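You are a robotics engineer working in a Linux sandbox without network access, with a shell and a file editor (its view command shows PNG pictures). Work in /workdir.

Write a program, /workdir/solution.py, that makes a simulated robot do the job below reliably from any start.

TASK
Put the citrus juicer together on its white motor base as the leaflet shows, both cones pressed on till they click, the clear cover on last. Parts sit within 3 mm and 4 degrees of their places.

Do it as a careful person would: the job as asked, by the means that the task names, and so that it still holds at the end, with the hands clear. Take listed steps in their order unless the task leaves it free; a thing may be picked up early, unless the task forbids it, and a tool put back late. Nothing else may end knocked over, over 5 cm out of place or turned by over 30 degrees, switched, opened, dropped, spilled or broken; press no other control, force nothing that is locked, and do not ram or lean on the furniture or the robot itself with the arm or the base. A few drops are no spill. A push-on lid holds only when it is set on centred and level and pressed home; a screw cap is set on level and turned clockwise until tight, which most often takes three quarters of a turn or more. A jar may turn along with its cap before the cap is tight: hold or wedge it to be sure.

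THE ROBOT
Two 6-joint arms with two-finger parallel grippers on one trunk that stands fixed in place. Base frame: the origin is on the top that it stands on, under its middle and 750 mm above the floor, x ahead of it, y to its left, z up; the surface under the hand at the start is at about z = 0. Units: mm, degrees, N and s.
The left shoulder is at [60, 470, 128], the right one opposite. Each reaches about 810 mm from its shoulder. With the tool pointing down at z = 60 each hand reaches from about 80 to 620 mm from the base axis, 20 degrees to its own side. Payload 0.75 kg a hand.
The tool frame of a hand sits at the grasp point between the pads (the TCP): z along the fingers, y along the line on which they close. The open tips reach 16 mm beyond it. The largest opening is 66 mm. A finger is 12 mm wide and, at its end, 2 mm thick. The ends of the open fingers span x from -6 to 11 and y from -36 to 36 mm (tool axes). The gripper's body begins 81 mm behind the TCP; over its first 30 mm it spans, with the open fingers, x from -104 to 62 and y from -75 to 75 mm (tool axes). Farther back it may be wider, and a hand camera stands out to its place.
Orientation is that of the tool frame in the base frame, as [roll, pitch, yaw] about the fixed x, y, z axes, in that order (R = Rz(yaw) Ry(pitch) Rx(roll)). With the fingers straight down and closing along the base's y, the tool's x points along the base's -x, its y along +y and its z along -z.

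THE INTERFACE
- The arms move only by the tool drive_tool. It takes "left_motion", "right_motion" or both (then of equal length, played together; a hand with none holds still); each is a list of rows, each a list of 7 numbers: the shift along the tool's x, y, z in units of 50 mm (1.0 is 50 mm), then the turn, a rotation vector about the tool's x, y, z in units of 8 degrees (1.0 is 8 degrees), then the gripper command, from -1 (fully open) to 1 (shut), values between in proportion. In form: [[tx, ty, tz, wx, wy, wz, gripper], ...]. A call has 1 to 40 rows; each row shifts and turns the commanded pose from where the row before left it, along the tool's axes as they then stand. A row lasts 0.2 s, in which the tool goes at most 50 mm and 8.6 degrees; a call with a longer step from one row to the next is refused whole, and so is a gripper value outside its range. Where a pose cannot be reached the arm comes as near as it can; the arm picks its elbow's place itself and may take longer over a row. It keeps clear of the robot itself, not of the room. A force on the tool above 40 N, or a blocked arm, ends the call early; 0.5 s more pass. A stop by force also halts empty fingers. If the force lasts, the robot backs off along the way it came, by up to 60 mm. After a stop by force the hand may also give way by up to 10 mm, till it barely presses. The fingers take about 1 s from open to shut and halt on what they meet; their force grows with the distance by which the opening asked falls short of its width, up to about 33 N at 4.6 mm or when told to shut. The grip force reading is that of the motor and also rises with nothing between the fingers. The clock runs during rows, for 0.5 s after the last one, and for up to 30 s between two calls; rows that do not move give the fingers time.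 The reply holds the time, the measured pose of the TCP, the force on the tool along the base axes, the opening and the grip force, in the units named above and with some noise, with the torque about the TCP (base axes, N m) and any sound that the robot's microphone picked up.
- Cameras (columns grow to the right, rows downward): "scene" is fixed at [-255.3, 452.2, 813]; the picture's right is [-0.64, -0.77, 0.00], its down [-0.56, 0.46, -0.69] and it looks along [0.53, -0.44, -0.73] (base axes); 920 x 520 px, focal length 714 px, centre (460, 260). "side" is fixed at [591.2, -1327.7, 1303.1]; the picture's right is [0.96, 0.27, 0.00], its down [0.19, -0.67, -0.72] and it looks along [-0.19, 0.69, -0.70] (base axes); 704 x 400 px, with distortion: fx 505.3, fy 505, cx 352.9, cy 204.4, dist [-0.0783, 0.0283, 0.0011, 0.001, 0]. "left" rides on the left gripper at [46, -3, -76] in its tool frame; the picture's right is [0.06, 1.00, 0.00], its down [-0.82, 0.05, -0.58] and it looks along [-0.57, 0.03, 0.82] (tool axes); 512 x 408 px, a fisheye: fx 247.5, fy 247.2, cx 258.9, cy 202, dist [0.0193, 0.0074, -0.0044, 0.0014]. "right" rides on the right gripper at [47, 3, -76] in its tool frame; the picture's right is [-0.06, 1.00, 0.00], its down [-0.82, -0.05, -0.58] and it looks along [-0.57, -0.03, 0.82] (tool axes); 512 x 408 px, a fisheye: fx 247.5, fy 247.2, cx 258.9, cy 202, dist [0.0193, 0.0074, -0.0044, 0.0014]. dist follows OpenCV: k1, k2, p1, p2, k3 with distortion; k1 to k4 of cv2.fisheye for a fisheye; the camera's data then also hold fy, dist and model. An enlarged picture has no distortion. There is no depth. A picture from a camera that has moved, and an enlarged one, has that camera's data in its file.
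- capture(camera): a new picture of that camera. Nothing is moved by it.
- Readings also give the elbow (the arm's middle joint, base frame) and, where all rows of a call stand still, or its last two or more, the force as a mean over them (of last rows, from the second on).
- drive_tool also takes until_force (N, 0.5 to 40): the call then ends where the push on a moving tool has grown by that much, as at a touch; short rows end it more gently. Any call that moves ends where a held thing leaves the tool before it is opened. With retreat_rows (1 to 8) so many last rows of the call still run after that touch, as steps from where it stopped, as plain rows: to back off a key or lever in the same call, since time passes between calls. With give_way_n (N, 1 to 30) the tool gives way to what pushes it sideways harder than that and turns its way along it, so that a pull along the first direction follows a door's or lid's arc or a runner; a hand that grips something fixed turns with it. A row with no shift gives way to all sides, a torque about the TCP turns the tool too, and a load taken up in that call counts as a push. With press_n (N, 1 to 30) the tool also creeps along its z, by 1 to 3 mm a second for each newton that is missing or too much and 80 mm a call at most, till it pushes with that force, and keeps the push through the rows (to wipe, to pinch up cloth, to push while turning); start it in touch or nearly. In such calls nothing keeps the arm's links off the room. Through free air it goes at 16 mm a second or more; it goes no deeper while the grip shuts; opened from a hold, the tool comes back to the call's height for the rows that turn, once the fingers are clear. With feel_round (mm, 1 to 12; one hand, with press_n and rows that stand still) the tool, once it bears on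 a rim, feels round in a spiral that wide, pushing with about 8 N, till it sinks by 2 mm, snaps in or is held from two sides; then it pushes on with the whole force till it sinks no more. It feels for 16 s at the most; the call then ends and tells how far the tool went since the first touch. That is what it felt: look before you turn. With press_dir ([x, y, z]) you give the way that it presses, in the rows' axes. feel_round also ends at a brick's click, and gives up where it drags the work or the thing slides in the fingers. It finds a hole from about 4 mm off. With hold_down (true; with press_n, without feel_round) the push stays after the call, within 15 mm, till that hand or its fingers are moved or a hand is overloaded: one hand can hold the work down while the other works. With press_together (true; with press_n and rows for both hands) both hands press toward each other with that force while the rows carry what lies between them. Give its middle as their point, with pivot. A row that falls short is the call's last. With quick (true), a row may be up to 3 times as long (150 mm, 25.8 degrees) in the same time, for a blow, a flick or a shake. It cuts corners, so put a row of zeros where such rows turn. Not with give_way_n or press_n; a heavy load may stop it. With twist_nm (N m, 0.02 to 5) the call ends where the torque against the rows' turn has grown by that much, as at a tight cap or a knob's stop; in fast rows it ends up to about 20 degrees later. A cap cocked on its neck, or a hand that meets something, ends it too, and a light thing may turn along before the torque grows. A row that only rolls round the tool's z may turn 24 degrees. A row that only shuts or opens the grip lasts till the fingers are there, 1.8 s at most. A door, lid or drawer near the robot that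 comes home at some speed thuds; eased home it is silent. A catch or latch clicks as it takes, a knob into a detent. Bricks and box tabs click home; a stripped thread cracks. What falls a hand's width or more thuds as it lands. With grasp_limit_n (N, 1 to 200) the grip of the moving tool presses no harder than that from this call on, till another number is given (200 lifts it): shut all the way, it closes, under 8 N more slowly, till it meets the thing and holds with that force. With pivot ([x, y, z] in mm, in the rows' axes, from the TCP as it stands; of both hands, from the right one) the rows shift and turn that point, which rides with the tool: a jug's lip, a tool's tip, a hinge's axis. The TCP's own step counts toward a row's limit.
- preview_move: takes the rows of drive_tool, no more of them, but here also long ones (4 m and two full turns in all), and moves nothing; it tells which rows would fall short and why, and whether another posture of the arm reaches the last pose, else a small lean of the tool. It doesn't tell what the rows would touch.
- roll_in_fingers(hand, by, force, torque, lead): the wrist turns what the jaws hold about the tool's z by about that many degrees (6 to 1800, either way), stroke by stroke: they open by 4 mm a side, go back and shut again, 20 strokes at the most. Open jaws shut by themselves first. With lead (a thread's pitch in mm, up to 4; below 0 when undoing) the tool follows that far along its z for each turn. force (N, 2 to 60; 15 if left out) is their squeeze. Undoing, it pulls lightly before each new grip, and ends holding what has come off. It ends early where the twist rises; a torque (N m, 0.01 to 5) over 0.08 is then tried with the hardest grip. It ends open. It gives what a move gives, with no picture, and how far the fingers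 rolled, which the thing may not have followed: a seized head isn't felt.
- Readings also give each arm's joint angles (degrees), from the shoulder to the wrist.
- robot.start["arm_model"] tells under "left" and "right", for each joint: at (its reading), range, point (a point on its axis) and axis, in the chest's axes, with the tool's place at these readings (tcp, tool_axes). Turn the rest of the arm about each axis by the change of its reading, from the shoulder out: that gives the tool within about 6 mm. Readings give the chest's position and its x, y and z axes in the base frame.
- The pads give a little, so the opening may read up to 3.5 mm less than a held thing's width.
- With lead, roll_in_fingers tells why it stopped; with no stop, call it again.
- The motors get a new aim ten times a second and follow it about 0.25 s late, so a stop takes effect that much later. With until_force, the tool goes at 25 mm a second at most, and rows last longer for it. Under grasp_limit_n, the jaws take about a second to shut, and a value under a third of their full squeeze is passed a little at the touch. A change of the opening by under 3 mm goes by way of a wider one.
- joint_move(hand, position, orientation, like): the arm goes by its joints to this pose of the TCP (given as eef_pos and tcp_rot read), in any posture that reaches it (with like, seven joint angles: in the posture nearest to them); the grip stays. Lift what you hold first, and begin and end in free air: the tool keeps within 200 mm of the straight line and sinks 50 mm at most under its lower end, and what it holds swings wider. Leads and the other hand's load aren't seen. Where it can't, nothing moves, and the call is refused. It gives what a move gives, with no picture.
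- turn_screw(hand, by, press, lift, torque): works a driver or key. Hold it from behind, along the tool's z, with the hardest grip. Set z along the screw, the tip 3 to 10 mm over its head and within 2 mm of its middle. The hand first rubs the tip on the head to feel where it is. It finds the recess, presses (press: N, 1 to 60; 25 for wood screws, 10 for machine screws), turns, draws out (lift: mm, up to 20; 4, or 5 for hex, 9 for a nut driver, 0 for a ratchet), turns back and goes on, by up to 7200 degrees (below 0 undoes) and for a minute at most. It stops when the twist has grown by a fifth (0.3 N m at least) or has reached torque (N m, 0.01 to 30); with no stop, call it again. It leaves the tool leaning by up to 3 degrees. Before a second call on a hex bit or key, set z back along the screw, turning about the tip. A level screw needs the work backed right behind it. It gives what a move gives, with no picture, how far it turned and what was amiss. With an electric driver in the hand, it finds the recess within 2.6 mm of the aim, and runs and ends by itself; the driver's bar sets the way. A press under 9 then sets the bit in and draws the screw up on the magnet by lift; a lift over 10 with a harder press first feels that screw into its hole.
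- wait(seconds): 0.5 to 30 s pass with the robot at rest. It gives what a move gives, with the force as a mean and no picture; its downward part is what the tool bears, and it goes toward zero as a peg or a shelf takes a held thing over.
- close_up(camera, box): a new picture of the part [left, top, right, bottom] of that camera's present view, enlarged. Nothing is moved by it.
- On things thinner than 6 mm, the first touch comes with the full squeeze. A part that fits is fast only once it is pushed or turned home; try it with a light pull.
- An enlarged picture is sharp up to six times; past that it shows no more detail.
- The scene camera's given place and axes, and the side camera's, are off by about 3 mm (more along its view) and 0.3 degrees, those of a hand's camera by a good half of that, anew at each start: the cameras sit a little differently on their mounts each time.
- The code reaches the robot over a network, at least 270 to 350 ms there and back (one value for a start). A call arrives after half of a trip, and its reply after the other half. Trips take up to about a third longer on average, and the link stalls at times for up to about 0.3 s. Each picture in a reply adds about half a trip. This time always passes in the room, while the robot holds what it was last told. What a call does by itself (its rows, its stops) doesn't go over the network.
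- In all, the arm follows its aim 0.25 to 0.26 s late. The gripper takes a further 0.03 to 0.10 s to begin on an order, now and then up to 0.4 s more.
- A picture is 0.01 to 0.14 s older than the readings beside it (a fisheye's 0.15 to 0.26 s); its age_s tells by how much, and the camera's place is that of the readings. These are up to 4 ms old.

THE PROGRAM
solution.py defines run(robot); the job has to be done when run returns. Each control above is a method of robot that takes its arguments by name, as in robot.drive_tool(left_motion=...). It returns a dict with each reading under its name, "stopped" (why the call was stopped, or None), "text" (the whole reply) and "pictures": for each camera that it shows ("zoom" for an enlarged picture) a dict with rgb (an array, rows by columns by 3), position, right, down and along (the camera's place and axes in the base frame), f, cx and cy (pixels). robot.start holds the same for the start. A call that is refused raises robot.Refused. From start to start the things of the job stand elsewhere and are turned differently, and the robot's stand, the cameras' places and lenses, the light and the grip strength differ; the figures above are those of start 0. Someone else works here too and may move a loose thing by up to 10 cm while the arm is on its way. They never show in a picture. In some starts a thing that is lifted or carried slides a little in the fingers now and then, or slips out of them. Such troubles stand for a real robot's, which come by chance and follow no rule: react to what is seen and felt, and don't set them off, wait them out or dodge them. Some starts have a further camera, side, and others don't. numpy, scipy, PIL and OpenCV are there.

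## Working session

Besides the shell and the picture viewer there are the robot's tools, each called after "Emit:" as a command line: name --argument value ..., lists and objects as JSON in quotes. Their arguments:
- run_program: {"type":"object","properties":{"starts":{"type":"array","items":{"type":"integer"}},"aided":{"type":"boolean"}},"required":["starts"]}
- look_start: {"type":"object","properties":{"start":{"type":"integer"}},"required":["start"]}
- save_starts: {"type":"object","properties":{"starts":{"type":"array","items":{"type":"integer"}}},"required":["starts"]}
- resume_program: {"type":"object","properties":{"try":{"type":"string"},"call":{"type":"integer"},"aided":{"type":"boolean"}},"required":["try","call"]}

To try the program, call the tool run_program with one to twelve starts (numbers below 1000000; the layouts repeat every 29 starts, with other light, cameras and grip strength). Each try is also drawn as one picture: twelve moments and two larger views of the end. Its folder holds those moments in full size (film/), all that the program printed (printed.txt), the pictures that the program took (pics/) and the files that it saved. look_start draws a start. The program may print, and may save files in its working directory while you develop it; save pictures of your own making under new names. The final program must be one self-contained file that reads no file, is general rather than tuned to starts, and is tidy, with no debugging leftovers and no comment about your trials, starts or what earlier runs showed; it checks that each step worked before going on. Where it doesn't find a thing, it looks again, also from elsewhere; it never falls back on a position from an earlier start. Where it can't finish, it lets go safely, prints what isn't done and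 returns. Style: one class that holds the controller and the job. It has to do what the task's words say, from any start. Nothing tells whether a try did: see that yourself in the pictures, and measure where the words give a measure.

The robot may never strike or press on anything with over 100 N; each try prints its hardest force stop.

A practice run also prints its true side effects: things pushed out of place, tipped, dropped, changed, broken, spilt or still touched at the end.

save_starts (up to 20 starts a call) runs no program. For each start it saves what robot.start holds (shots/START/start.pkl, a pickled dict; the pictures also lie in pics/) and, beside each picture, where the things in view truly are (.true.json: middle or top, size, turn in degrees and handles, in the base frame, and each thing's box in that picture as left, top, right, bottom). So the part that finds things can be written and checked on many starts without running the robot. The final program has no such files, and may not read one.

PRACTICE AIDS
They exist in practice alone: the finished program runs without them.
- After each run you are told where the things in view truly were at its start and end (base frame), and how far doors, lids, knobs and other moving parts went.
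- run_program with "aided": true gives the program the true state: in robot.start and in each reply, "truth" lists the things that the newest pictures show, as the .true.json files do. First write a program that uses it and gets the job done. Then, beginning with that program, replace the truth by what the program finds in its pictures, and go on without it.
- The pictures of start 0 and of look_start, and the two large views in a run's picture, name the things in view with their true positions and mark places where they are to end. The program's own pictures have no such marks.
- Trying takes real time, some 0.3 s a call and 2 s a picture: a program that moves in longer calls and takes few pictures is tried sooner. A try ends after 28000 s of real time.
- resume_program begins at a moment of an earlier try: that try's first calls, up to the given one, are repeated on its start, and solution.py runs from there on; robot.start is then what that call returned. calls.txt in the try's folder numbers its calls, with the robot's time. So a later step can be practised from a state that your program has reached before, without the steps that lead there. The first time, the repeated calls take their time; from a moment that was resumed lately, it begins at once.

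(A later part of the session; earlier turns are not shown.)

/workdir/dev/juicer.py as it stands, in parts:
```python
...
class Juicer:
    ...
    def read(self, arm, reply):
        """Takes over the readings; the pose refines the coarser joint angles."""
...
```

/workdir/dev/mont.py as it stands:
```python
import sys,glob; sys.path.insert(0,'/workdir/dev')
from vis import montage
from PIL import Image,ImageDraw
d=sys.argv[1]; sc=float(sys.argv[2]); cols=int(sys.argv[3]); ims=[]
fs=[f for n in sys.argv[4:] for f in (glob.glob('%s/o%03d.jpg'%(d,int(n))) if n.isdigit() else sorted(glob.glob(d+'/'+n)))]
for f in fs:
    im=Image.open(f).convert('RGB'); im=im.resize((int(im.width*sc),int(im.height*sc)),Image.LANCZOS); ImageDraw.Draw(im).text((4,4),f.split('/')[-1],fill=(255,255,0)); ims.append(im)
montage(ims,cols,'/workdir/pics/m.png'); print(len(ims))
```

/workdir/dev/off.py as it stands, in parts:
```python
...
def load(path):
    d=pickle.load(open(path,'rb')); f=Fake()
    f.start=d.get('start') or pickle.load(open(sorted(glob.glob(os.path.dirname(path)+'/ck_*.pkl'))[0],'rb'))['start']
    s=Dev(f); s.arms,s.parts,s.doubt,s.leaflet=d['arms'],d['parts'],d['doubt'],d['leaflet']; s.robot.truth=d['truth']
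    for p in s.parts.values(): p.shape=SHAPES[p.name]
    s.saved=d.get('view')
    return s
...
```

```bash
cd /workdir; grep -v "measure \(spindle\|jug\|base\|small\|large\|cover\|strainer\)" runs/029_start64/log.txt | awk '/checkpoint sweep/{f=1} f' | cut -c1-200 | head -40; echo; grep -v "measure \(jug\|sweep\|small\|large\|cover\|strainer\)" runs/029_start66/log.txt | awk '/plan spindle/{f=1} /checkpoint jug/{f=0} f' | cut -c1-200 | head -70
```

```text
[162 307s] checkpoint sweep
[162 307s] plan sweep left lean -10 cost 1.2 q [ 38.1  24.1  99.4  -2.8  68.3 -18.2] 3.0s
[165 318s]   l measure sweep share 1.00 n 83 seen 1.0 surp 0.6 OK shift [-0.5  0.5 -0.   0.   0.   0.4] err [ 7.2 -1.1 -0. ] tilt 0.0/0 yaw 0
[167 322s]   l measure sweep share 0.91 n 116 seen 1.0 surp 0.9 OK shift [ 0.1  0.5  0.2 -0.2 -0.1  0.2] err [ 7.3 -0.8  0. ] tilt 0.0/0 yaw 0
[170 328s]     nudge [ -0.2   0.6 -10. ] -> [ 0.1 -0.6  1.1  0.2  0.1 -0.1] way [ 0.  1.  1. -1. -1.  0.] bias [ 0 -2  0 -1  4 -1]
[171 330s]     nudge [ 0.1 -0.6 -3. ] -> [ 1.1 -1.2  0.  -0.1 -0.3 -0.1] way [ 0.   1.   0.3  1.  -1.   0. ] bias [ 0 -2 -1  0  2 -1]
[172 330s]   l measure sweep share 0.98 n 115 seen 1.0 surp 0.7 OK shift [ 0.1 -0.1  0.3 -0.1 -0.1 -0.1] err [ 7.3 -0.9  0. ] tilt 0.0/0 yaw 0
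[173 332s]     nudge [ 1.1 -1.3  0.1] -> [ 1.1 -1.3  0.1 -0.  -0.3 -0.2] way [ 0.   0.7  0.3  1.  -1.   0. ] bias [ 0 -2 -1  0 -1  0]
[174 333s]     nudge [ 1.1 -1.3  0.1] -> [ 1.1 -1.3  0.2 -0.1 -0.3 -0.5] way [ 0.   0.7  0.3  1.  -1.   0. ] bias [ 0 -3  0  0 -3 -2]
[175 334s]     nudge [ 1.1 -1.3  0.2] -> [ 1.  -1.2  0.3 -0.1 -0.2 -0.6] way [ 0.   0.7  0.3  1.  -1.   0. ] bias [ 0 -2 -1  1 -5 -3]
[176 336s]     nudge [ 1.  -1.2  0.3] -> [ 0.9 -1.2  0.3 -0.  -0.2 -0.7] way [ 0.   0.7  0.3  1.  -1.   0. ] bias [ 0 -2 -1  1 -6 -3]
[177 337s]     nudge [ 0.9 -1.2  0.3] -> [ 0.8 -0.8  0.1  0.  -0.2 -0.7] way [ 0.   0.7  0.3  1.  -1.   0. ] bias [ 0 -2  0  1 -6 -3]
[178 338s]     nudge [ 0.8 -0.8  0.1] -> [ 0.6 -0.7  0.2  0.1 -0.1 -1. ] way [ 0.   0.7  0.3  1.  -1.   0. ] bias [ 0 -2  0  1 -6 -4]
[179 340s]     nudge [ 0.6 -0.7  0.2] -> [ 0.6 -0.7  0.2  0.1 -0.2 -0.6] way [ 0.   0.7  0.3  0.  -1.  -1. ] bias [ 0 -2 -1  1 -6 -5]
[180 341s]     nudge [ 0.6 -0.7  0.2] -> [ 0.5 -0.7  0.1  0.2 -0.1 -0.6] way [ 0.   0.7  0.3  0.  -1.  -0. ] bias [ 0 -2 -1  1 -6 -5]
[183 345s]   gauge sweep False share 0.29 n 34 change(tool) [0. 0. 0. 0. 0. 0.] opening 2.3 err [ 0.9 -2.3 43.6] tilt 0.4/24 yaw -3
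[183 345s] TROUBLE the sweep is not seen in the fingers
[183 345s] checkpoint trouble183
[186 357s]   gauge sweep False share 0.29 n 30 change(tool) [0. 0. 0. 0. 0. 0.] opening 2.3 err [10.7 -5.7 42. ] tilt 0.5/24 yaw -2
[186 357s] TROUBLE the sweep is not seen in the fingers
[186 357s] checkpoint trouble186
[188 361s]   gauge sweep False share 0.37 n 32 change(tool) [0. 0. 0. 0. 0. 0.] opening 2.3 err [10.6 -5.8 41.4] tilt 0.2/24 yaw -2
[188 361s] TROUBLE the sweep is not seen in the fingers
[188 361s] checkpoint trouble188
[190 365s]   gauge sweep False share 0.38 n 33 change(tool) [0. 0. 0. 0. 0. 0.] opening 2.3 err [10.9 -6.1 42. ] tilt 0.2/24 yaw -2
[190 365s] TROUBLE the sweep is not seen in the fingers
[190 365s] checkpoint trouble190
[192 369s]   gauge sweep False share 0.36 n 31 change(tool) [0. 0. 0. 0. 0. 0.] opening 2.3 err [10.7 -5.6 41.2] tilt 0.4/23 yaw -2
[192 369s] TROUBLE the sweep is not seen in the fingers
[192 369s] checkpoint trouble192
[194 373s]   gauge sweep False share 0.39 n 34 change(tool) [0. 0. 0. 0. 0. 0.] opening 2.3 err [10.5 -5.5 41.6] tilt 0.1/23 yaw -2
[194 373s] TROUBLE the sweep is not seen in the fingers
[194 373s] checkpoint trouble194
[196 376s]   gauge sweep False share 0.39 n 34 change(tool) [0. 0. 0. 0. 0. 0.] opening 2.3 err [10.5 -5.6 41.1] tilt 0.4/24 yaw -2
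[196 376s] TROUBLE the sweep is not seen in the fingers
[196 376s] checkpoint trouble196
[198 380s]   gauge sweep False share 0.33 n 29 change(tool) [0. 0. 0. 0. 0. 0.] opening 2.3 err [11.1 -5.1 40.6] tilt 0.4/23 yaw -2
[198 380s] TROUBLE the sweep is not seen in the fingers
[198 380s] checkpoint trouble198
[200 391s]     nudge [ 1.9  0.1 -8. ] -> [-0.5 -0.6 -0.8 -0.3  0.1  0.8] way [-0.   1.   0.3 -1.  -1.  -1. ] bias [-1 -2  1  0  2 -1]

[20 37s] plan spindle right lean 10 cost 0.0 q [51.3 24.3 85.6  1.6 58.9  1.1] 2.0s
[22 71s]   r measure base share 0.90 n 171 seen 0.9 surp 0.5 OK shift [ 0.4  0.4  0.6  0.2  0.1 -0.2] err [-3.4 -1.6  0. ] tilt 0.0/0
[22 71s]   r measure spindle share 0.85 n 47 seen 1.0 surp 0.8 OK shift [ 1.1  0.3  0.2  0.  -0.3  0.1] err [-3.2 -0.9 -0. ] tilt 0.0/0
[24 75s]   r measure spindle share 0.97 n 143 seen 1.0 surp 1.1 OK shift [ 0.2  0.8  0.3  0.  -0.4  0.4] err [-3.3 -0.3 -0. ] tilt 0.0/0
[27 81s]     nudge [  0.2   0.5 -10. ] -> [-0.2 -0.4 -0.3 -0.2  0.2  0. ] way [ 0.  1.  1.  1. -1. -0.] bias [ 1 -2  0  0  0  1]
[28 83s]     nudge [ -0.2  -0.4 -10. ] -> [-0.1 -0.2  0.  -0.1  0.1 -0. ] way [ 0.  1.  1.  0. -1. -0.] bias [ 1 -1  0  0  1  1]
[29 85s]     nudge [ -0.1  -0.2 -10. ] -> [-0.1 -0.1 -0.1 -0.1  0.1  0. ] way [ 0.  1.  1.  0. -1. -0.] bias [ 1 -1 -1  0  3  1]
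[30 87s]     nudge [-0.1 -0.1 -8.9] -> [ 0.2 -0.   2.3  0.3 -0.2  0. ] way [ 0.  1.  1.  0. -1. -0.] bias [ 1 -3  0  0  1  1]
[31 87s]   r measure base share 0.09 n 8 seen 0.3 surp 0.7 NO shift [-0.4  0.2  0.2 -0.1 -0.1  0.1] err [ 78.1 -18.1   0. ] tilt 0.0/0
[31 87s]   r measure spindle share 0.99 n 84 seen 1.0 surp 1.0 OK shift [-0.2  0.5  0.3 -0.2 -0.1  0.7] err [-3.4  0.  -0. ] tilt 0.0/0
[32 90s]     nudge [-0.   0.5  2.6] -> [ 0.9  1.1  0.9  0.6 -0.6  0. ] way [ 0.   0.7 -1.   1.   1.  -1. ] bias [ 1 -4  0  0  0  0]
[33 91s]     nudge [0.9 1.1 0.9] -> [-0.   0.2 -0.1  0.4 -0.4  0. ] way [ 0.   0.7 -1.   0.  -1.  -0. ] bias [ 1 -4  0  0 -1  0]
[36 95s]   gauge spindle True share 0.96 n 91 change(tool) [ 0.1  0.8 -0.3 -0.8  0.1  0.1] opening 8.5 err [-5.3  0.2  0.4] tilt 0.7/1
[38 101s]   gauge spindle True share 0.99 n 97 change(tool) [ 0.  -0.2 -0.1  0.2 -0.  -0. ] opening 8.5 err [-4.3  0.6  1.4] tilt 0.5/0
[39 101s]   r measure base share 0.05 n 9 seen 0.7 surp 0.4 NO shift [-0.4  0.1 -0.   0.   0.  -0. ] err [ 78.5 -17.5   0. ] tilt 0.0/0
[41 107s]     nudge [ 1.6 -2.1 -7.4] -> [-1.9 -0.4 -0.6 -0.1  0.5 -0. ] way [-0.   0.7  1.  -1.  -1.   0. ] bias [ 1 -3  1  2  1  0]
[42 108s]     nudge [-1.9 -0.4 -0.6] -> [ 0.6  0.2 -0.1  0.   0.  -0. ] way [-0.   0.7  0.3  1.   1.   0. ] bias [ 0 -3  0  1  1  0]
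[43 109s]     nudge [ 0.6  0.2 -0.1] -> [-1.2 -0.8  0.1 -0.2  0.4 -0. ] way [-0.   0.7  0.3 -1.  -1.   0. ] bias [ 0 -3  0  2  2  0]
[44 110s]     nudge [-1.2 -0.8  0.1] -> [ 2.7  2.6  0.7  0.6 -0.4  0. ] way [-0.   0.7  0.3  1.   1.   0. ] bias [ 0 -3  0  0 -2  0]
[45 112s]     nudge [2.7 2.6 0.7] -> [-0.3 -0.   0.1  0.1  0.2 -0. ] way [-0.   0.7  0.3 -1.  -1.   0. ] bias [ 0 -3  1  1 -3  0]
[46 114s]     nudge [-0.3 -0.  -3.6] -> [-0.5 -1.4 -2.2 -0.3  0.2  0.2] way [-0.   0.7  1.  -0.  -1.   1. ] bias [ 0 -3  3  1 -3  1]
[47 115s]     nudge [-0.5 -1.4 -1.2] -> [ 1.3  2.8  3.5  0.7 -0.2  0.3] way [-0.   1.   0.3 -0.   1.   0. ] bias [ 0 -4  1  1 -4  1]
[48 116s]     nudge [ 1.3  2.8 -0.8] -> [-0.9 -1.9 -0.5 -0.3  0.2  0.2] way [-0.   0.7  1.  -0.  -1.   0. ] bias [ 1 -4  1  1 -2  1]
[49 118s]     nudge [-0.9 -1.9 -0.5] -> [0.  0.2 0.3 0.1 0.  0.2] way [-0.   0.7  0.3 -0.   1.   0. ] bias [ 1 -4  1  1 -2  1]
[49 118s]   gate 52 calls 10 [287.4  17.3  47.7]
[50 119s]     nudge [ 0.   0.2 -4. ] -> [-0.5 -1.3  1.3 -0.2  0.2  0.2] way [-0.   0.7  1.  -0.  -1.   0. ] bias [ 1 -4 -1  0  2  1]
[51 120s]     nudge [-0.5 -1.3 -1.3] -> [ 0.  -0.3 -0.8 -0.   0.1  0.2] way [-0.   0.7  1.  -0.  -0.   0. ] bias [ 1 -4  1  0  1  1]
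[52 122s]     nudge [ 0.  -0.3 -3.9] -> [-0.4  0.2 -1.2  0.1  0.2  0.2] way [-0.   0.7  1.  -1.  -1.   0. ] bias [ 1 -5  3  1 -1  1]
[53 123s]     nudge [-0.4  0.2 -1.2] -> [0.6 0.6 1.6 0.1 0.  0.2] way [-0.   0.7  1.   1.  -1.   0. ] bias [ 0 -5  1  1 -1  1]
[54 123s]   gauge spindle True share 0.99 n 78 change(tool) [ 0.  -0.4 -0.2  0.4 -0.1 -0.1] opening 8.5 err [-4.8  0.7  1.6] tilt 0.4/0
[54 123s]   release spindle [-0.3 -0.8 -1.4]
[58 130s]   r measure base share 0.07 n 17 seen 0.9 surp 0.4 NO shift [-0.3  0.   0.2  0.1 -0.  -0. ] err [ 78.5 -17.5   0. ] tilt 0.0/0
[58 130s]   r measure spindle share 0.28 n 19 seen 1.0 surp 1.0 NO shift [ 2.9 -2.  -0.   0.3  0.  -0.3] err [-9.8  3.7 38. ] tilt 0.0/0
[58 130s] TROUBLE the spindle is not seen in its place
[58 130s] checkpoint trouble58
[73 164s]   l measure base share 0.90 n 113 seen 0.8 surp 0.4 OK shift [-0.9  0.8 -0.  -0.1 -0.1 -0.1] err [-6.3  0.4 -0. ] tilt 0.0/0
[73 164s]   l measure base share 0.96 n 79 seen 0.5 surp 0.4 OK shift [ 0.3  0.4  0.2 -0.1  0.   0. ] err [-6.1  0.6  0. ] tilt 0.0/0
[73 164s]   r measure base share 0.83 n 108 seen 0.8 surp 0.8 OK shift [-0.3  0.4  0.8  0.3 -0.   0.1] err [-6.3  0.6  0. ] tilt 0.0/0
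[73 164s] identify base (array([202.7,  35.6,   0. ]), 'err [-6.3  0.6  0. ] tilt 0.0/0')
[73 164s]   r measure spindle share 0.97 n 58 seen 1.0 surp 0.3 OK shift [-0.2 -1.4 -0.   0.1 -0.1  0. ] err [-5.8  1.1 -0. ] tilt 0.0/0
[73 164s]   l measure spindle share 0.77 n 43 seen 1.0 surp 0.3 OK shift [-0.2  0.1 -0.1 -0.1 -0.1 -0. ] err [-6.   1.2 -0. ] tilt 0.0/0
[73 164s] identify spindle (array([291. ,  14.2,  -0. ]), 'err [-6.   1.2 -0. ] tilt 0.0/0')
[73 164s] plan spindle right lean 10 cost 0.0 q [64.  32.6 71.6  1.3 64.7  2.7] 1.7s
[75 200s]   r measure base share 0.99 n 166 seen 0.7 surp 0.6 OK shift [ 1.  -0.   0.2  0.1  0.  -0.1] err [-5.8  0.7  0. ] tilt 0.0/0
[75 200s]   r measure spindle share 0.80 n 43 seen 1.0 surp 0.7 OK shift [ 0.3 -0.4 -0.   0.2 -0.1  0. ] err [-5.9  0.9 -0. ] tilt 0.0/0
[77 204s]   r measure spindle share 0.97 n 149 seen 1.0 surp 1.3 OK shift [-0.   1.1  0.6  0.2 -0.2  0.1] err [-6.4  1.1  0. ] tilt 0.0/0
[80 210s]     nudge [ -0.1   0.1 -10. ] -> [-0.  -0.1 -0.8 -0.3  0.1 -0.1] way [-0.   0.7  1.  -0.  -1.  -0. ] bias [ 1 -2  1  1  0  2]
[81 212s]     nudge [ -0.   -0.1 -10. ] -> [-0.3 -0.6  0.2 -0.1  0.1 -0.2] way [-0.  1.  1. -0. -1. -0.] bias [ 1 -3  1  1  1  2]
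[82 214s]     nudge [ -0.3  -0.6 -10. ] -> [ 0.  -0.  -0.1 -0.1  0.1 -0.2] way [-0.  1.  1. -0. -1. -0.] bias [ 1 -3  1  1  1  2]
[83 216s]     nudge [  0.  -0. -10.] -> [ 0.3 -0.  -0.6 -0.2  0.1 -0.2] way [-0.  1.  1. -0. -1. -0.] bias [ 1 -2  0  1  3  2]
[84 217s]     nudge [ 0.3 -0.  -2.7] -> [ 0.2  0.5  1.3  0.2 -0.1 -0.2] way [-0.   1.   0.3 -1.  -1.  -0. ] bias [ 1 -2  0  1  2  2]
[85 217s]   r measure base share 0.91 n 91 seen 0.3 surp 1.0 OK shift [-0.5  0.7  0.1  0.1 -0.1  2.9] err [-6.7  0.5  0. ] tilt 0.0/0
[85 217s]   r measure spindle share 0.96 n 81 seen 1.0 surp 0.6 OK shift [ 0.   0.3  0.1 -0.1 -0.1  0.2] err [-6.4  1.   0. ] tilt 0.0/0
[86 220s]     nudge [-0.   0.7  1.4] -> [-0.3  0.1 -1.7  0.3 -0.1 -0.1] way [-0.   0.7 -1.   1.   1.  -0. ] bias [ 1 -3  2  1 -1  2]
[87 221s]     nudge [-0.3  0.1 -1.7] -> [ 0.6  0.3  1.5  0.6 -0.5  0.2] way [-0.   1.  -0.3  1.   0.  -0. ] bias [ 0 -4  3  1 -2  0]
[88 222s]     nudge [0.6 0.3 1.5] -> [-0.4  0.5  0.5  0.7 -0.3  0.2] way [-0.   0.7 -1.  -1.   1.  -0. ] bias [ 1 -4  3  2 -2  1]
[91 227s]   gauge spindle True share 1.00 n 97 change(tool) [ 0.  -1.7 -0.7  0.4  0.3 -0. ] opening 8.6 err [-7.1  0.1  0.2] tilt 0.5/0
[93 231s]   gauge spindle True share 0.91 n 88 change(tool) [ 0.  -0.  -0.1  0.  -0.  -0. ] opening 8.6 err [-7.3  0.4  0.9] tilt 0.1/0
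[94 231s]   r measure base share 1.00 n 194 seen 0.7 surp 0.9 OK shift [ 0.6 -0.1  0.4 -0.  -0.1 -0.5] err [-6.6  0.6  0. ] tilt 0.0/0
[96 237s]     nudge [-0.1  0.6 -4.6] -> [ 0.1 -1.2 -2.7 -0.4  0.1 -0. ] way [-0.   1.   0.3  1.  -1.  -0. ] bias [-1 -2 -1  1  2 -1]
[97 238s]     nudge [ 0.1 -1.2 -2.7] -> [-0.8  2.4  0.7  0.6  0.3 -0. ] way [-0.   1.   0.3 -1.   1.  -0. ] bias [-1 -2 -1  3 -1 -2]
[98 239s]     nudge [-0.8  2.4  0.7] -> [ 0.9 -0.9  0.7 -0.1 -0.2  0. ] way [-0.   0.7  0.3  1.  -1.  -0. ] bias [-1 -2 -1  1  0 -1]
[99 241s]     nudge [ 0.9 -0.9  0.7] -> [-0.  -0.3  0.8  0.   0.   0. ] way [-0.   0.7  0.3 -1.   1.  -0. ] bias [-1 -2 -1  1  0 -1]
[100 242s]     nudge [-0.  -0.3 -3.6] -> [-0.2 -0.4 -1.4 -0.   0.1  0. ] way [-0.   0.7  1.  -0.  -1.  -0. ] bias [-1 -2  1  1 -1 -1]
[101 244s]     nudge [-0.2 -0.4 -3.6] -> [ 0.3  0.1  0.6  0.   0.  -0. ] way [-0.   0.7  1.   1.  -1.  -0. ] bias [-1 -3  1  1 -1 -1]
[101 244s]   gate 52 calls 7 [202.   35.5  47.8]
[102 245s]     nudge [ 0.3  0.1 -4. ] -> [ 0.1 -0.8 -2.2 -0.2  0.1 -0. ] way [-0.   0.7  1.  -1.  -1.  -0. ] bias [-1 -3  3  1 -3 -1]
[103 246s]     nudge [ 0.1 -0.8 -1.3] -> [ 0.  -0.4  0.6 -0.1  0.2 -0. ] way [-0.   0.7  1.  -1.  -1.  -0. ] bias [-1 -3  3  1 -2 -1]
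[104 248s]     nudge [ 0.  -0.4 -4. ] -> [-0.1 -0.4 -1.1 -0.2  0.3 -0.1] way [-0.   0.7  1.  -0.  -1.  -0. ] bias [-1 -3  4  2 -3 -1]
[105 249s]     nudge [-0.1 -0.4 -3.1] -> [ 0.  -0.1 -0.7 -0.1  0.3 -0.1] way [-0.   1.   0.3 -0.  -0.  -0. ] bias [-1 -2  3  2 -2 -1]
```

```bash
cd /workdir && python3 dev/mont.py runs/029_start64 0.6 3 167 172 183 186 188 198; python3 - <<'E'
import sys; sys.path.insert(0,'/workdir/dev')
from off import *
for n in (172,183,186):
    d=pickle.load(open('/workdir/runs/029_start64/v%d.pkl'%n,'rb')); print(d['truth']['sweep'])
E
```

```text
6
{'name': 'pulp sweep', 'centre': [331.0, 269.0, 8.0], 'size': [78.0, 90.0, 15.0], 'yaw': -173.0, 'tilt': 0, 'foot_top_z': [0.0, 15.0]}
{'name': 'pulp sweep', 'centre': [338.0, 267.0, 16.0], 'size': [78.0, 90.0, 15.0], 'yaw': -170.0, 'tilt': 24, 'foot_top_z': [-15.0, 46.0]}
{'name': 'pulp sweep', 'centre': [244.0, -64.0, 143.0], 'size': [78.0, 90.0, 15.0], 'yaw': -58.0, 'tilt': 24, 'foot_top_z': [112.0, 173.0]}
```

View /workdir/pics/m.png

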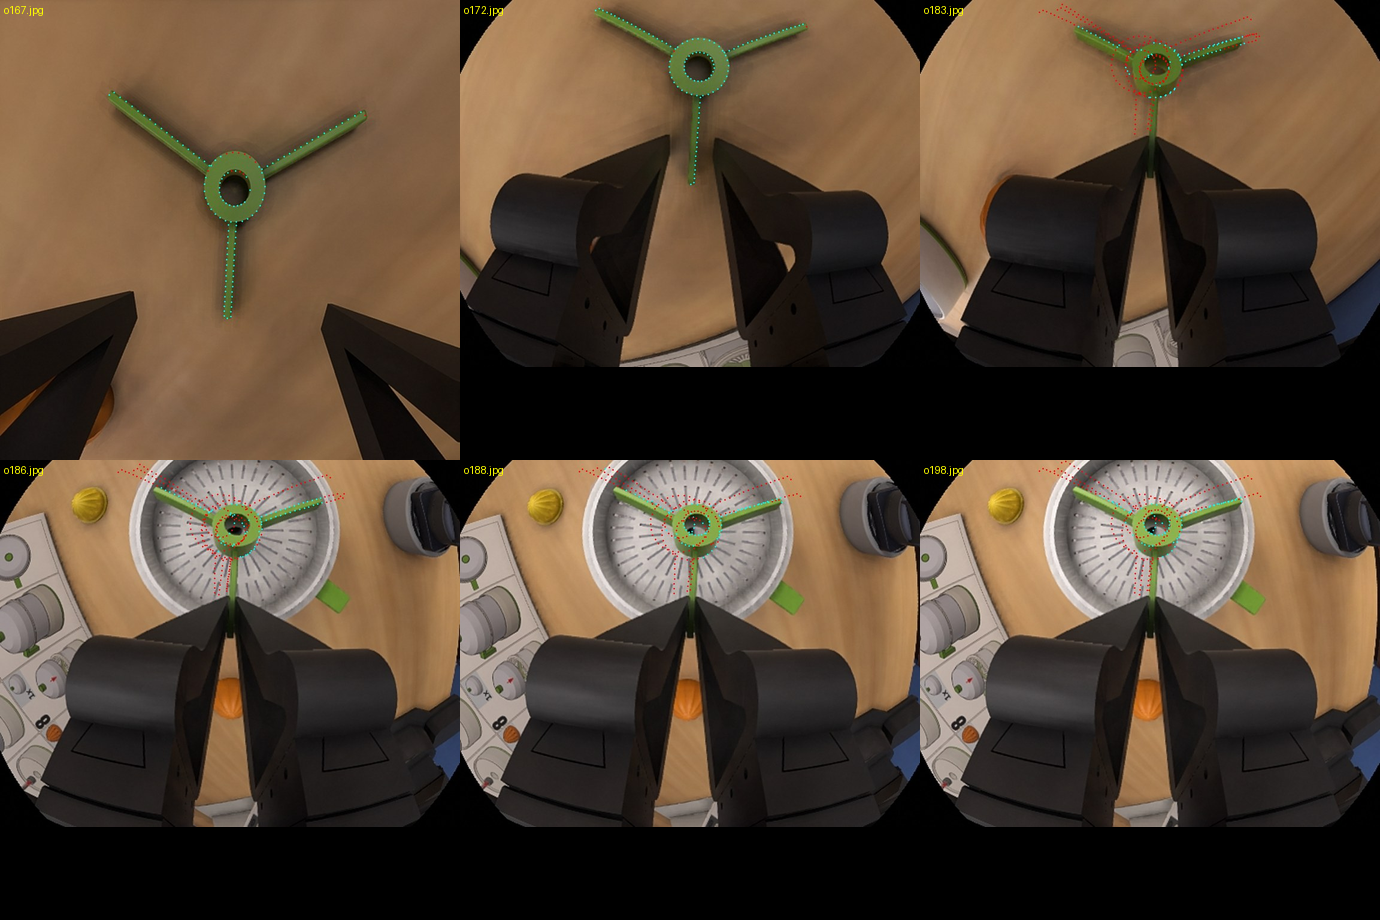

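```bash
cd /workdir && cat > dev/st.py <<'E'
import sys,re,glob,numpy as np
from collections import defaultdict
np.set_printoptions(precision=2,suppress=True,linewidth=220)
hov=defaultdict(list)
for f in sorted(sum((glob.glob('/workdir/runs/%s_*/log.txt'%r) for r in sys.argv[1:]),[])):
    L=open(f).read().split('\n'); part=None; ng=0
    for i,l in enumerate(L):
        m=re.search(r'\] checkpoint (?!trouble)(.*)',l)
        if m: part=m.group(1); ng=0
        if '  gauge' in l:
            ng+=1
            m=re.search(r'share (\S+) .*change\(tool\) \[([^\]]*)\]',l); v=np.array(m.group(2).split(),float)
            if float(m.group(1))<.75 or np.abs(v[:3]).max()>3 and part!='strainer' or np.abs(v[3:]).max()>6: print(f[-19:-8],l[:170])
            if ng==2:
                d={}; 
                for k in L[i+1:]:
                    m=re.search(r'measure (.*?) share (\S+) n (\d+) seen (\S+) surp (\S+) (\w+)',k)
                    if not m: break
                    if m.group(1) in('base','spindle','jug','strainer','sweep','small cone','large cone'): d[m.group(1)]='%s/%s/%s'%(m.group(2)[1:],m.group(3),m.group(4))
                order=['base','spindle','jug','strainer','sweep','small cone','large cone','cover']
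                hov[part].append((f[-10:-8],{k:v for k,v in d.items() if order.index(k)<order.index(part)}))
for p,v in hov.items():
    print(p)
    for r,d in v: print('  ',r,' '.join('%s %s'%(k[:6],x) for k,x in d.items()))
E
python3 dev/st.py 029
```

```text
029_start56 [53 118s]   gauge spindle True share 0.72 n 52 change(tool) [ 0.   0.1 -0.2 -0.1 -0.  -0. ] opening 8.5 err [-0.2  0.2  0.2] tilt 0.6/1
029_start56 [214 414s]   gauge small cone True share 0.73 n 83 change(tool) [-0.7  0.1  0.2 -0.3  0.3  0.1] opening 38.8 err [-3.4 -0.8  0.4] tilt 1.2/1
029_start56 [216 421s]   gauge small cone True share 0.71 n 83 change(tool) [ 0.  -0.   0.1 -0.  -0.2  0. ] opening 38.8 err [-2.4 -0.3  1.3] tilt 0.2/0
029_start56 [229 438s]   gauge small cone True share 0.71 n 84 change(tool) [-0.   0.   0.1  0.   0.1 -0. ] opening 38.8 err [-2.4  0.4  1. ] tilt 0.3/1
029_start57 [58 127s]   gauge spindle True share 0.74 n 57 change(tool) [-1.  -0.4  0.2  0.3 -0.8 -0.1] opening 8.4 err [0.3 2.5 0.5] tilt 1.0/1
029_start57 [227 454s]   gauge small cone True share 0.70 n 63 change(tool) [-0.5 -0.7 -0.3  0.4 -0.3  0. ] opening 38.1 err [0.9 1.1 0.1] tilt 0.5/0
029_start57 [229 462s]   gauge small cone True share 0.75 n 68 change(tool) [  0.1   0.   -1.9  -0.8 -10.2   1.2] opening 38.1 err [0.  1.7 1.3] tilt 10.7/1
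029_start57 [243 484s]   gauge small cone True share 0.71 n 67 change(tool) [-0.2  0.   0.1 -0.  -0.4 -0. ] opening 38.1 err [-0.3 -1.5  6.2] tilt 0.6/9
029_start57 [246 489s]   gauge small cone True share 0.74 n 62 change(tool) [-0.2  0.  -0.   0.1  0.4  0. ] opening 38.1 err [-0.3 -0.4  4.9] tilt 0.4/7
029_start57 [271 535s]   gauge large cone True share 0.74 n 61 change(tool) [-0.1  0.3 -0.7  0.7 -0.8 -0. ] opening 55.5 err [-0.4  2.4  0.9] tilt 1.2/1
029_start58 [53 116s]   gauge spindle True share 0.58 n 49 change(tool) [-1.5  0.7 -0.2 -0.5 -1.  -0. ] opening 8.2 err [-1.2  1.8  0.5] tilt 1.3/1
029_start58 [73 158s]   gauge jug True share 0.64 n 114 change(tool) [-0.6  0.7  0.2 -0.2 -0.1 -0. ] opening 17.2 err [-3.1  0.2  0.2] tilt 0.4/0 yaw 5
029_start58 [75 166s]   gauge jug True share 0.64 n 113 change(tool) [-0.1  0.   0.  -0.  -0.1  0. ] opening 17.2 err [-2.1  0.3  0.9] tilt 0.1/0 yaw 5
029_start58 [114 217s]   gauge jug True share 0.59 n 98 change(tool) [ 0.   0.   0.   0.   0.1 -0. ] opening 17.2 err [-1.9  0.4  0.6] tilt 0.2/0 yaw 6
029_start58 [189 355s]   gauge sweep True share 0.97 n 110 change(tool) [-1.2  0.2  5.7 -1.2 -8.3 -0.2] opening 2.1 err [-3.2  0.5  8.6] tilt 8.4/8 yaw -0
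029_start58 [228 420s]   gauge small cone True share 0.72 n 74 change(tool) [ 0.1 -0.6  0.1  0.4 -1.1  0.1] opening 37.6 err [-4.  -0.2 -0.1] tilt 1.2/0
029_start59 [59 126s]   gauge spindle True share 0.55 n 39 change(tool) [-2.5 -1.2  0.   0.6 -2.  -0.1] opening 8.5 err [6.  2.7 0.3] tilt 3.2/3
029_start59 [79 169s]   gauge jug True share 0.67 n 119 change(tool) [ 0.3 -0.2 -0.3  0.   0.2  0. ] opening 17.5 err [ 9.6 -2.7  0.7] tilt 0.4/0 yaw -2
029_start59 [81 177s]   gauge jug True share 0.70 n 122 change(tool) [ 0.1 -0.1  0.   0.   0.1  0. ] opening 17.6 err [ 8.1 -2.7  0.8] tilt 0.4/0 yaw -2
029_start59 [109 216s]   gauge jug True share 0.71 n 117 change(tool) [ 0.1 -0.   0.   0.   0.3  0. ] opening 17.6 err [ 7.5 -3.3  1.2] tilt 0.2/0 yaw -2
029_start59 [208 402s]   gauge small cone True share 0.68 n 59 change(tool) [-0.6  0.7  0.2  0.3 -0.9 -0.1] opening 38.0 err [ 3.1 -3.7 -0.1] tilt 0.4/1
029_start59 [210 410s]   gauge small cone True share 0.71 n 66 change(tool) [-0.4 -0.1  0.   0.6 -0.2  0. ] opening 38.0 err [ 7.  -2.4 -0.2] tilt 0.8/1
029_start59 [221 426s]   gauge small cone True share 0.70 n 63 change(tool) [-0.  -0.   0.2  0.1 -0.5 -0. ] opening 38.0 err [ 7.2 -2.   0.6] tilt 1.0/1
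029_start60 [47 110s]   gauge spindle True share 0.60 n 45 change(tool) [-1.2 -1.2 -0.3  0.7 -0.8  0. ] opening 8.4 err [5.1 2.2 0.8] tilt 1.3/0
029_start60 [67 152s]   gauge jug True share 0.73 n 146 change(tool) [-0.8 -0.8 -0.2 -0.4 -0.4  0.2] opening 17.1 err [4.9 0.  1.3] tilt 0.6/0 yaw 5
029_start60 [126 253s]   gauge strainer True share 0.96 n 278 change(tool) [-0.5 -2.9  7.7  6.7  0.2  0.6] opening 9.2 err [ 8.  -0.1 11.1] tilt 6.5/7
029_start60 [212 409s]   gauge small cone True share 0.74 n 76 change(tool) [ 0.5 -0.8 -0.2  0.1 -0.2 -0.1] opening 38.7 err [6.3 1.6 0.1] tilt 0.0/0
029_start60 [214 415s]   gauge small cone True share 0.73 n 73 change(tool) [-0.1  0.  -0.1 -0.3 -0.5  0. ] opening 38.7 err [4.1 0.9 0.2] tilt 0.4/0
029_start60 [226 433s]   gauge small cone True share 0.63 n 65 change(tool) [-0.1  0.   0.   0.1 -0.3 -0. ] opening 38.7 err [ 5.2  0.8 -0.5] tilt 0.1/0
029_start61 [62 133s]   gauge spindle True share 0.73 n 60 change(tool) [-1.9 -0.1  0.1  0.1 -1.5 -0. ] opening 8.5 err [2.  4.7 0.5] tilt 1.4/1
029_start61 [85 180s]   gauge jug True share 0.63 n 112 change(tool) [ 0.1  1.7 -0.2 -0.2 -0.8  0.2] opening 17.0 err [-3.9  0.4  0.6] tilt 1.0/0 yaw 7
029_start61 [115 227s]   gauge jug True share 0.72 n 118 change(tool) [-0.6  0.3 -0.  -0.6 -1.1  0.1] opening 17.0 err [0.5 1.8 2.7] tilt 1.2/1 yaw 7
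029_start61 [225 437s]   gauge small cone True share 0.71 n 78 change(tool) [-0.4  0.3 -0.2  0.6  0.1 -0.1] opening 38.7 err [ 2.6  5.8 -0. ] tilt 0.8/0
029_start61 [227 445s]   gauge small cone True share 0.69 n 76 change(tool) [-0.1  0.1  0.   0.1 -0.5 -0. ] opening 38.7 err [-0.9  3.2 -1. ] tilt 0.5/1
029_start61 [244 469s]   gauge small cone True share 0.68 n 76 change(tool) [-0.  -0.1 -0.1  0.2 -0.  -0. ] opening 38.2 err [-0.9  2.8 -0.3] tilt 0.5/1
029_start62 [235 459s]   gauge small cone True share 0.70 n 74 change(tool) [-1.  -0.9 -0.5  0.1 -0.3  0. ] opening 38.4 err [ 4.3  0.7 -0.1] tilt 0.2/0
029_start62 [279 538s]   gauge large cone True share 0.82 n 59 change(tool) [ -1.4  -0.3  -0.1   0.8 -13.1  -0.9] opening 57.0 err [ 4.5 -1.6 -0.8] tilt 13.1/0
029_start62 [318 615s]   gauge cover True share 0.92 n 104 change(tool) [-9.9 -0.2  1.6  0.1 -7.5 -0. ] opening 21.7 err [6.4 5.1 9.8] tilt 6.8/7
029_start63 [116 238s]   gauge strainer True share 0.96 n 276 change(tool) [-0.4 -3.3  6.8  6.2  0.1  0.3] opening 9.2 err [ 0.3 -0.6  9.8] tilt 5.9/6
029_start63 [206 398s]   gauge small cone True share 0.67 n 66 change(tool) [-0.3 -0.2  0.1  0.8 -0.  -0. ] opening 39.0 err [-0.5  0.5 -0.2] tilt 1.2/1
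029_start63 [219 417s]   gauge small cone True share 0.71 n 69 change(tool) [ 0.1 -0.   0.1  0.2 -0.1  0. ] opening 39.0 err [-1.   0.8 -1.1] tilt 0.5/0
029_start64 [183 345s]   gauge sweep False share 0.29 n 34 change(tool) [0. 0. 0. 0. 0. 0.] opening 2.3 err [ 0.9 -2.3 43.6] tilt 0.4/24 yaw -3
029_start64 [186 357s]   gauge sweep False share 0.29 n 30 change(tool) [0. 0. 0. 0. 0. 0.] opening 2.3 err [10.7 -5.7 42. ] tilt 0.5/24 yaw -2
029_start64 [188 361s]   gauge sweep False share 0.37 n 32 change(tool) [0. 0. 0. 0. 0. 0.] opening 2.3 err [10.6 -5.8 41.4] tilt 0.2/24 yaw -2
029_start64 [190 365s]   gauge sweep False share 0.38 n 33 change(tool) [0. 0. 0. 0. 0. 0.] opening 2.3 err [10.9 -6.1 42. ] tilt 0.2/24 yaw -2
029_start64 [192 369s]   gauge sweep False share 0.36 n 31 change(tool) [0. 0. 0. 0. 0. 0.] opening 2.3 err [10.7 -5.6 41.2] tilt 0.4/23 yaw -2
029_start64 [194 373s]   gauge sweep False share 0.39 n 34 change(tool) [0. 0. 0. 0. 0. 0.] opening 2.3 err [10.5 -5.5 41.6] tilt 0.1/23 yaw -2
029_start64 [196 376s]   gauge sweep False share 0.39 n 34 change(tool) [0. 0. 0. 0. 0. 0.] opening 2.3 err [10.5 -5.6 41.1] tilt 0.4/24 yaw -2
029_start64 [198 380s]   gauge sweep False share 0.33 n 29 change(tool) [0. 0. 0. 0. 0. 0.] opening 2.3 err [11.1 -5.1 40.6] tilt 0.4/23 yaw -2
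029_start65 [49 116s]   gauge spindle True share 0.57 n 44 change(tool) [-1.7 -1.2 -0.1  0.9 -1.1  0. ] opening 8.7 err [8.6 0.3 0.6] tilt 1.8/1
029_start65 [69 157s]   gauge jug True share 0.72 n 147 change(tool) [-0.4 -0.4  0.4 -0.1 -0.2  0. ] opening 18.0 err [ 5.9 -0.2  0.7] tilt 0.4/0 yaw 2
029_start65 [71 164s]   gauge jug True share 0.68 n 139 change(tool) [ 0.1 -0.1  0.   0.1  0.1 -0. ] opening 18.0 err [6.3 0.9 0.2] tilt 0.3/0 yaw 2
029_start65 [85 185s]   gauge jug True share 0.72 n 146 change(tool) [-0.1  0.1  0.1 -0.1 -0.  -0. ] opening 18.0 err [ 6.9 -0.4  0.8] tilt 0.5/0 yaw 2
029_start65 [107 217s]   gauge jug True share 0.64 n 114 change(tool) [-0.2  0.1 -0.  -0.1 -0.3  0. ] opening 18.0 err [7.6 0.2 0.3] tilt 0.3/0 yaw 2
029_start65 [218 431s]   gauge small cone True share 0.74 n 77 change(tool) [-0.2 -0.1  1.1 -0.1 -0.8  0. ] opening 37.9 err [ 8.8  0.2 -1.1] tilt 0.6/0
029_start65 [220 438s]   gauge small cone True share 0.70 n 73 change(tool) [-0.  -0.   0.3  0.  -0.7 -0. ] opening 37.9 err [ 7.1 -1.   0.5] tilt 1.0/1
029_start65 [234 459s]   gauge small cone True share 0.63 n 66 change(tool) [-0.4 -0.   0.3 -0.1 -0.5 -0. ] opening 37.9 err [ 7.4 -0.3 -0.7] tilt 0.4/0
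029_start66 [107 251s]   gauge spindle True share 0.69 n 64 change(tool) [-1.5  0.4 -0.1 -0.3 -1.1  0. ] opening 8.6 err [-6.6  2.2  0.6] tilt 1.2/0
029_start66 [127 293s]   gauge jug True share 0.67 n 122 change(tool) [-0.3  0.7 -0.3 -0.2 -0.3  0. ] opening 17.5 err [-9.2  0.1  0.7] tilt 0.3/0 yaw 2
029_start66 [129 301s]   gauge jug True share 0.68 n 122 change(tool) [ 0.1 -0.2 -0.1  0.1  0.1 -0. ] opening 17.5 err [-7.5 -0.9  2.5] tilt 0.4/0 yaw 2
029_start66 [158 344s]   gauge jug True share 0.70 n 117 change(tool) [ 0.3 -0.  -0.   0.3  0.5 -0.1] opening 17.6 err [-8.5 -0.4  1.2] tilt 0.1/0 yaw 0
029_start66 [277 566s]   gauge small cone True share 0.74 n 86 change(tool) [-0.1  0.   0.1 -0.1 -0.3  0. ] opening 38.9 err [-9.1  0.6  0.9] tilt 0.3/0
029_start66 [296 592s]   gauge small cone True share 0.73 n 85 change(tool) [ 0.   0.1  0.  -0.2  0.4  0. ] opening 38.9 err [-9.5 -0.1  0.5] tilt 0.7/0
029_start66 [322 645s]   gauge large cone True share 0.74 n 64 change(tool) [ 0.1  0.1 -0.  -0.   0.5  0. ] opening 56.0 err [-7.2 -0.9  1.4] tilt 0.1/1
029_start67 [53 116s]   gauge spindle True share 0.62 n 48 change(tool) [-2.1  2.1 -0.3 -1.2 -1.5  0. ] opening 9.0 err [6.6 2.9 0.7] tilt 2.1/1
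029_start67 [76 160s]   gauge jug True share 0.65 n 119 change(tool) [ 0.   1.  -0.3 -0.2  0.1  0. ] opening 17.1 err [ 6.3  0.4 -0.3] tilt 0.3/0 yaw -23
029_start67 [78 167s]   gauge jug True share 0.69 n 126 change(tool) [ 0. -0.  0.  0. -0. -0.] opening 17.1 err [6.6 0.1 1.6] tilt 0.3/0 yaw -22
029_start67 [110 211s]   gauge jug True share 0.69 n 117 change(tool) [-0.  0. -0. -0. -0.  0.] opening 17.1 err [ 7.3 -0.2  0.6] tilt 0.1/0 yaw -22
029_start67 [224 408s]   gauge small cone True share 0.73 n 79 change(tool) [ 0.7  0.2 -0.2 -0.4 -0.5  0.1] opening 38.0 err [ 7.2 -0.5 -0.1] tilt 0.2/1
029_start67 [226 415s]   gauge small cone True share 0.62 n 68 change(tool) [-0.1  0.   0.  -0.3 -0.7  0.1] opening 38.0 err [ 6.9 -1.1  0.2] tilt 0.5/1
029_start67 [239 432s]   gauge small cone True share 0.63 n 70 change(tool) [-0.9  0.4  0.8 -1.3  0.8  0.2] opening 38.0 err [ 6.8 -1.8 -0. ] tilt 1.6/2
029_start67 [259 472s]   gauge large cone True share 0.72 n 58 change(tool) [-0.5  0.4 -0.1  0.2 -0.3 -0. ] opening 57.0 err [ 7.9 -0.4  0. ] tilt 0.4/1
029_start67 [261 479s]   gauge large cone True share 0.70 n 57 change(tool) [-0.1  0.   0.3  0.7 -0.8  0. ] opening 57.0 err [ 7.1 -0.  -1. ] tilt 1.3/0
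029_start67 [284 510s]   gauge large cone True share 0.72 n 56 change(tool) [-0.1 -0.1  0.   0.1 -0.6 -0. ] opening 57.0 err [ 7.7  0.1 -0.7] tilt 0.7/1
029_start67 [287 514s]   gauge large cone True share 0.72 n 58 change(tool) [-0.3 -0.  -0.  -0.2 -0.7 -0. ] opening 57.0 err [ 7.2  0.8 -0.4] tilt 1.4/2
spindle
   56 base .99/191/0.8
   57 base .99/184/0.7
   58 base .00/204/0.8
   59 base .98/191/0.7
   60 base .00/195/0.8
   61 base .97/197/0.8
   62 base .00/195/0.7
   63 base .00/202/0.8
   64 base .00/204/0.8
   65 base .00/200/0.7
   66 base .05/9/0.7
   67 base .00/199/0.8
jug
   56 base .00/205/0.8 spindl .79/46/1.0
   57 base .99/209/0.8 spindl .81/46/1.0
   58 base .95/215/0.9 spindl .72/39/1.0
   59 base .89/185/0.8 spindl .78/43/1.0
   60 base .93/224/1.0 spindl .75/43/1.0
   61 base .99/217/0.9 spindl .73/41/1.0
   62 base .00/203/0.8 spindl .74/37/1.0
   63 base .96/219/0.9 spindl .71/37/1.0
   64 base .97/196/0.8 spindl .75/46/1.0
   65 base .99/198/0.8 spindl .72/42/1.0
   66 base .79/175/0.9 spindl .80/44/1.0
   67 base .92/205/0.9 spindl .72/42/1.0
strainer
   56 base .78/40/0.6 jug .50/25/0.7
   57 base .72/54/1.0 jug .21/14/1.0
   58 base .80/56/1.0 jug .47/29/1.0
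   59 base .66/44/1.0 jug .35/22/1.0
   60 base .62/31/1.0 jug .40/4/1.0
   61 base .77/53/1.0 jug .52/32/1.0
   62 base .85/52/0.7 jug .40/25/0.8
   63 base .80/53/1.0 jug .60/34/1.0
   64 base .82/41/1.0 jug .00/0/1.0
   65 base .63/22/1.0
   66 base .75/38/0.6 jug .39/20/0.7
   67 base .71/45/1.0 jug .50/24/1.0
sweep
   56 spindl .81/17/1.0 strain .94/200/0.5
   57 spindl .86/19/1.0 jug .92/11/1.0 strain .72/205/0.6
   58 strain .92/188/0.5
   59 spindl .96/24/1.0 strain .95/209/0.6
   60 spindl .82/14/1.0 strain .71/187/0.6
   61 spindl .00/23/1.0 strain .97/194/0.5
   62 spindl .96/22/1.0 strain .90/190/0.5
   63 spindl .88/21/1.0 strain .98/197/0.5
   64 
   65 spindl .96/24/1.0 strain .98/207/0.5
   66 spindl .90/18/1.0 strain .97/210/0.5
   67 spindl .00/15/1.0 jug .00/8/1.0 strain .83/212/0.6
small cone
   56 strain .98/191/0.6 sweep .80/33/1.0
   57 strain .92/236/0.7 sweep .90/18/1.0
   58 strain .99/257/0.7 sweep .95/19/1.0
   59 strain .91/245/0.7 sweep .00/13/0.6
   60 strain .83/169/0.6 sweep .95/18/0.9
   61 strain .99/214/0.7 sweep .89/17/0.9
   62 strain .93/259/0.8 sweep .95/20/1.0
   63 strain .93/248/0.7 sweep .00/22/1.0
   65 strain .98/201/0.6 sweep .89/24/1.0
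   66 strain .96/195/0.6 sweep .88/28/1.0
   67 strain .91/204/0.7 sweep .93/26/1.0
large cone
   56 strain .97/176/0.7 sweep .89/17/1.0 small  .96/26/1.0
   57 strain .97/189/0.9 sweep .91/10/1.0
   58 strain .92/167/0.7 sweep .95/18/1.0 small  .83/30/1.0
   59 strain .92/177/0.8 sweep .94/16/1.0 small  .80/24/1.0
   60 strain .88/181/0.9 sweep .00/12/1.0 small  .91/20/1.0
   61 strain .98/197/0.9 sweep .00/18/1.0 small  .86/18/1.0
   62 strain .92/229/0.8
   63 strain .95/179/0.8 sweep .95/19/1.0 small  .81/21/1.0
   65 strain .93/177/0.8 sweep .85/17/1.0 small  .00/28/1.0
   66 strain .91/182/0.9 sweep .83/15/1.0 small  .95/18/1.0
   67 strain .99/186/0.8 sweep .00/14/1.0 small  .82/9/1.0
cover
   56 strain .88/138/0.6 sweep .71/5/0.6 large  .79/33/0.8
   57 strain .81/162/0.9 sweep .64/9/1.0 large  .88/42/1.0
   58 strain .89/198/1.0 sweep .54/7/1.0 large  .88/42/1.0
   59 strain .85/153/0.7 sweep .55/6/0.8 large  .82/40/1.0
   60 strain .75/154/0.9 sweep .33/5/1.0 large  .83/39/1.0
   61 strain .87/193/1.0 sweep .57/8/1.0 large  .83/40/1.0
   62 strain .81/153/0.8 sweep .69/9/1.0 large  .85/44/1.0
   63 strain .83/173/0.9 sweep .57/8/1.0 large  .90/43/1.0
   65 strain .82/178/0.9 sweep .50/7/1.0 large  .90/44/1.0
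   66 strain .88/162/0.8 sweep .46/6/1.0 large  .82/40/1.0
   67 strain .82/144/0.8 sweep .56/5/0.7 large  .79/31/1.0
```

```bash
cd /workdir && mkdir -p /tmp/m && cp runs/029_start57/o227.jpg /tmp/m/o001.jpg && cp runs/029_start57/o229.jpg /tmp/m/o002.jpg && cp runs/029_start62/o279.jpg /tmp/m/o003.jpg && cp runs/029_start62/o281.jpg /tmp/m/o004.jpg; cp runs/029_start67/o226.jpg /tmp/m/o005.jpg; cp runs/029_start67/o261.jpg /tmp/m/o006.jpg; python3 dev/mont.py /tmp/m 0.6 3 1 2 3 4 5 6; grep "gauge\|gate\|press" runs/029_start62/log.txt | grep -A8 "gauge large" | head -12 | cut -c1-180;  grep "gauge\|gate\|press" runs/029_start57/log.txt | grep -A8 "gauge small" | head -12 | cut -c1-180
```

```text
6
[279 538s]   gauge large cone True share 0.82 n 59 change(tool) [ -1.4  -0.3  -0.1   0.8 -13.1  -0.9] opening 57.0 err [ 4.5 -1.6 -0.8] tilt 13.1/0
[281 544s]   gauge large cone True share 0.78 n 58 change(tool) [-0.1 -0.1 -0.   0.2 -0.4  0. ] opening 57.0 err [ 0.3 -0.7  9. ] tilt 0.5/13
[289 557s]   gate 138 calls 7 [176.1  19.4 134.8]
[297 568s]   gate 134 calls 8 [175.9  19.  130.1]
[299 569s]   gauge large cone True share 0.99 n 66 change(tool) [-0.6  0.  -0.  -1.2 -0.4 -0.5] opening 57.0 err [ 3.1 -1.   1.3] tilt 1.4/1
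[316 606s]   gauge cover True share 1.00 n 108 change(tool) [-1.3 -0.3 -0.2 -0.1 -0.5  0. ] opening 22.2 err [4.3 1.2 1.1] tilt 0.2/1
[318 615s]   gauge cover True share 0.92 n 104 change(tool) [-9.9 -0.2  1.6  0.1 -7.5 -0. ] opening 21.7 err [6.4 5.1 9.8] tilt 6.8/7
[323 625s]   gate 122 calls 4 [176.   18.9 116.6]
[327 629s]   gauge cover True share 0.96 n 108 change(tool) [ 0.2 -0.   0.   0.   0.1 -0. ] opening 21.7 err [4.9 0.2 0.4] tilt 0.2/0
[227 454s]   gauge small cone True share 0.70 n 63 change(tool) [-0.5 -0.7 -0.3  0.4 -0.3  0. ] opening 38.1 err [0.9 1.1 0.1] tilt 0.5/0
[229 462s]   gauge small cone True share 0.75 n 68 change(tool) [  0.1   0.   -1.9  -0.8 -10.2   1.2] opening 38.1 err [0.  1.7 1.3] tilt 10.7/1
[234 472s]   gate 135 calls 4 [219.5 -76.  130.5]
[242 484s]   press 3 [ 0.1 -0.1  0.3] False
[243 484s]   gauge small cone True share 0.71 n 67 change(tool) [-0.2  0.   0.1 -0.  -0.4 -0. ] opening 38.1 err [-0.3 -1.5  6.2] tilt 0.6/9
[245 489s]   press 8 [ 0.  -0.1 -0.2] False
[246 489s]   gauge small cone True share 0.74 n 62 change(tool) [-0.2  0.  -0.   0.1  0.4  0. ] opening 38.1 err [-0.3 -0.4  4.9] tilt 0.4/7
[248 494s]   press 13 [ 0.5  0.  -1.1] True
[249 494s]   gauge small cone True share 0.81 n 84 change(tool) [-0.5 -0.   0.2  0.2 -0.4  0. ] opening 38.5 err [-0.6  0.2  1.5] tilt 1.2/3
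[271 535s]   gauge large cone True share 0.74 n 61 change(tool) [-0.1  0.3 -0.7  0.7 -0.8 -0. ] opening 55.5 err [-0.4  2.4  0.9] tilt 1.2/1
[273 544s]   gauge large cone True share 0.78 n 65 change(tool) [ 0.   0.  -0.4  0.1 -0.2  0. ] opening 55.3 err [-1.1  1.4  0.1] tilt 0.6/1
[280 556s]   gate 138 calls 6 [218.8 -74.3 133.7]
```

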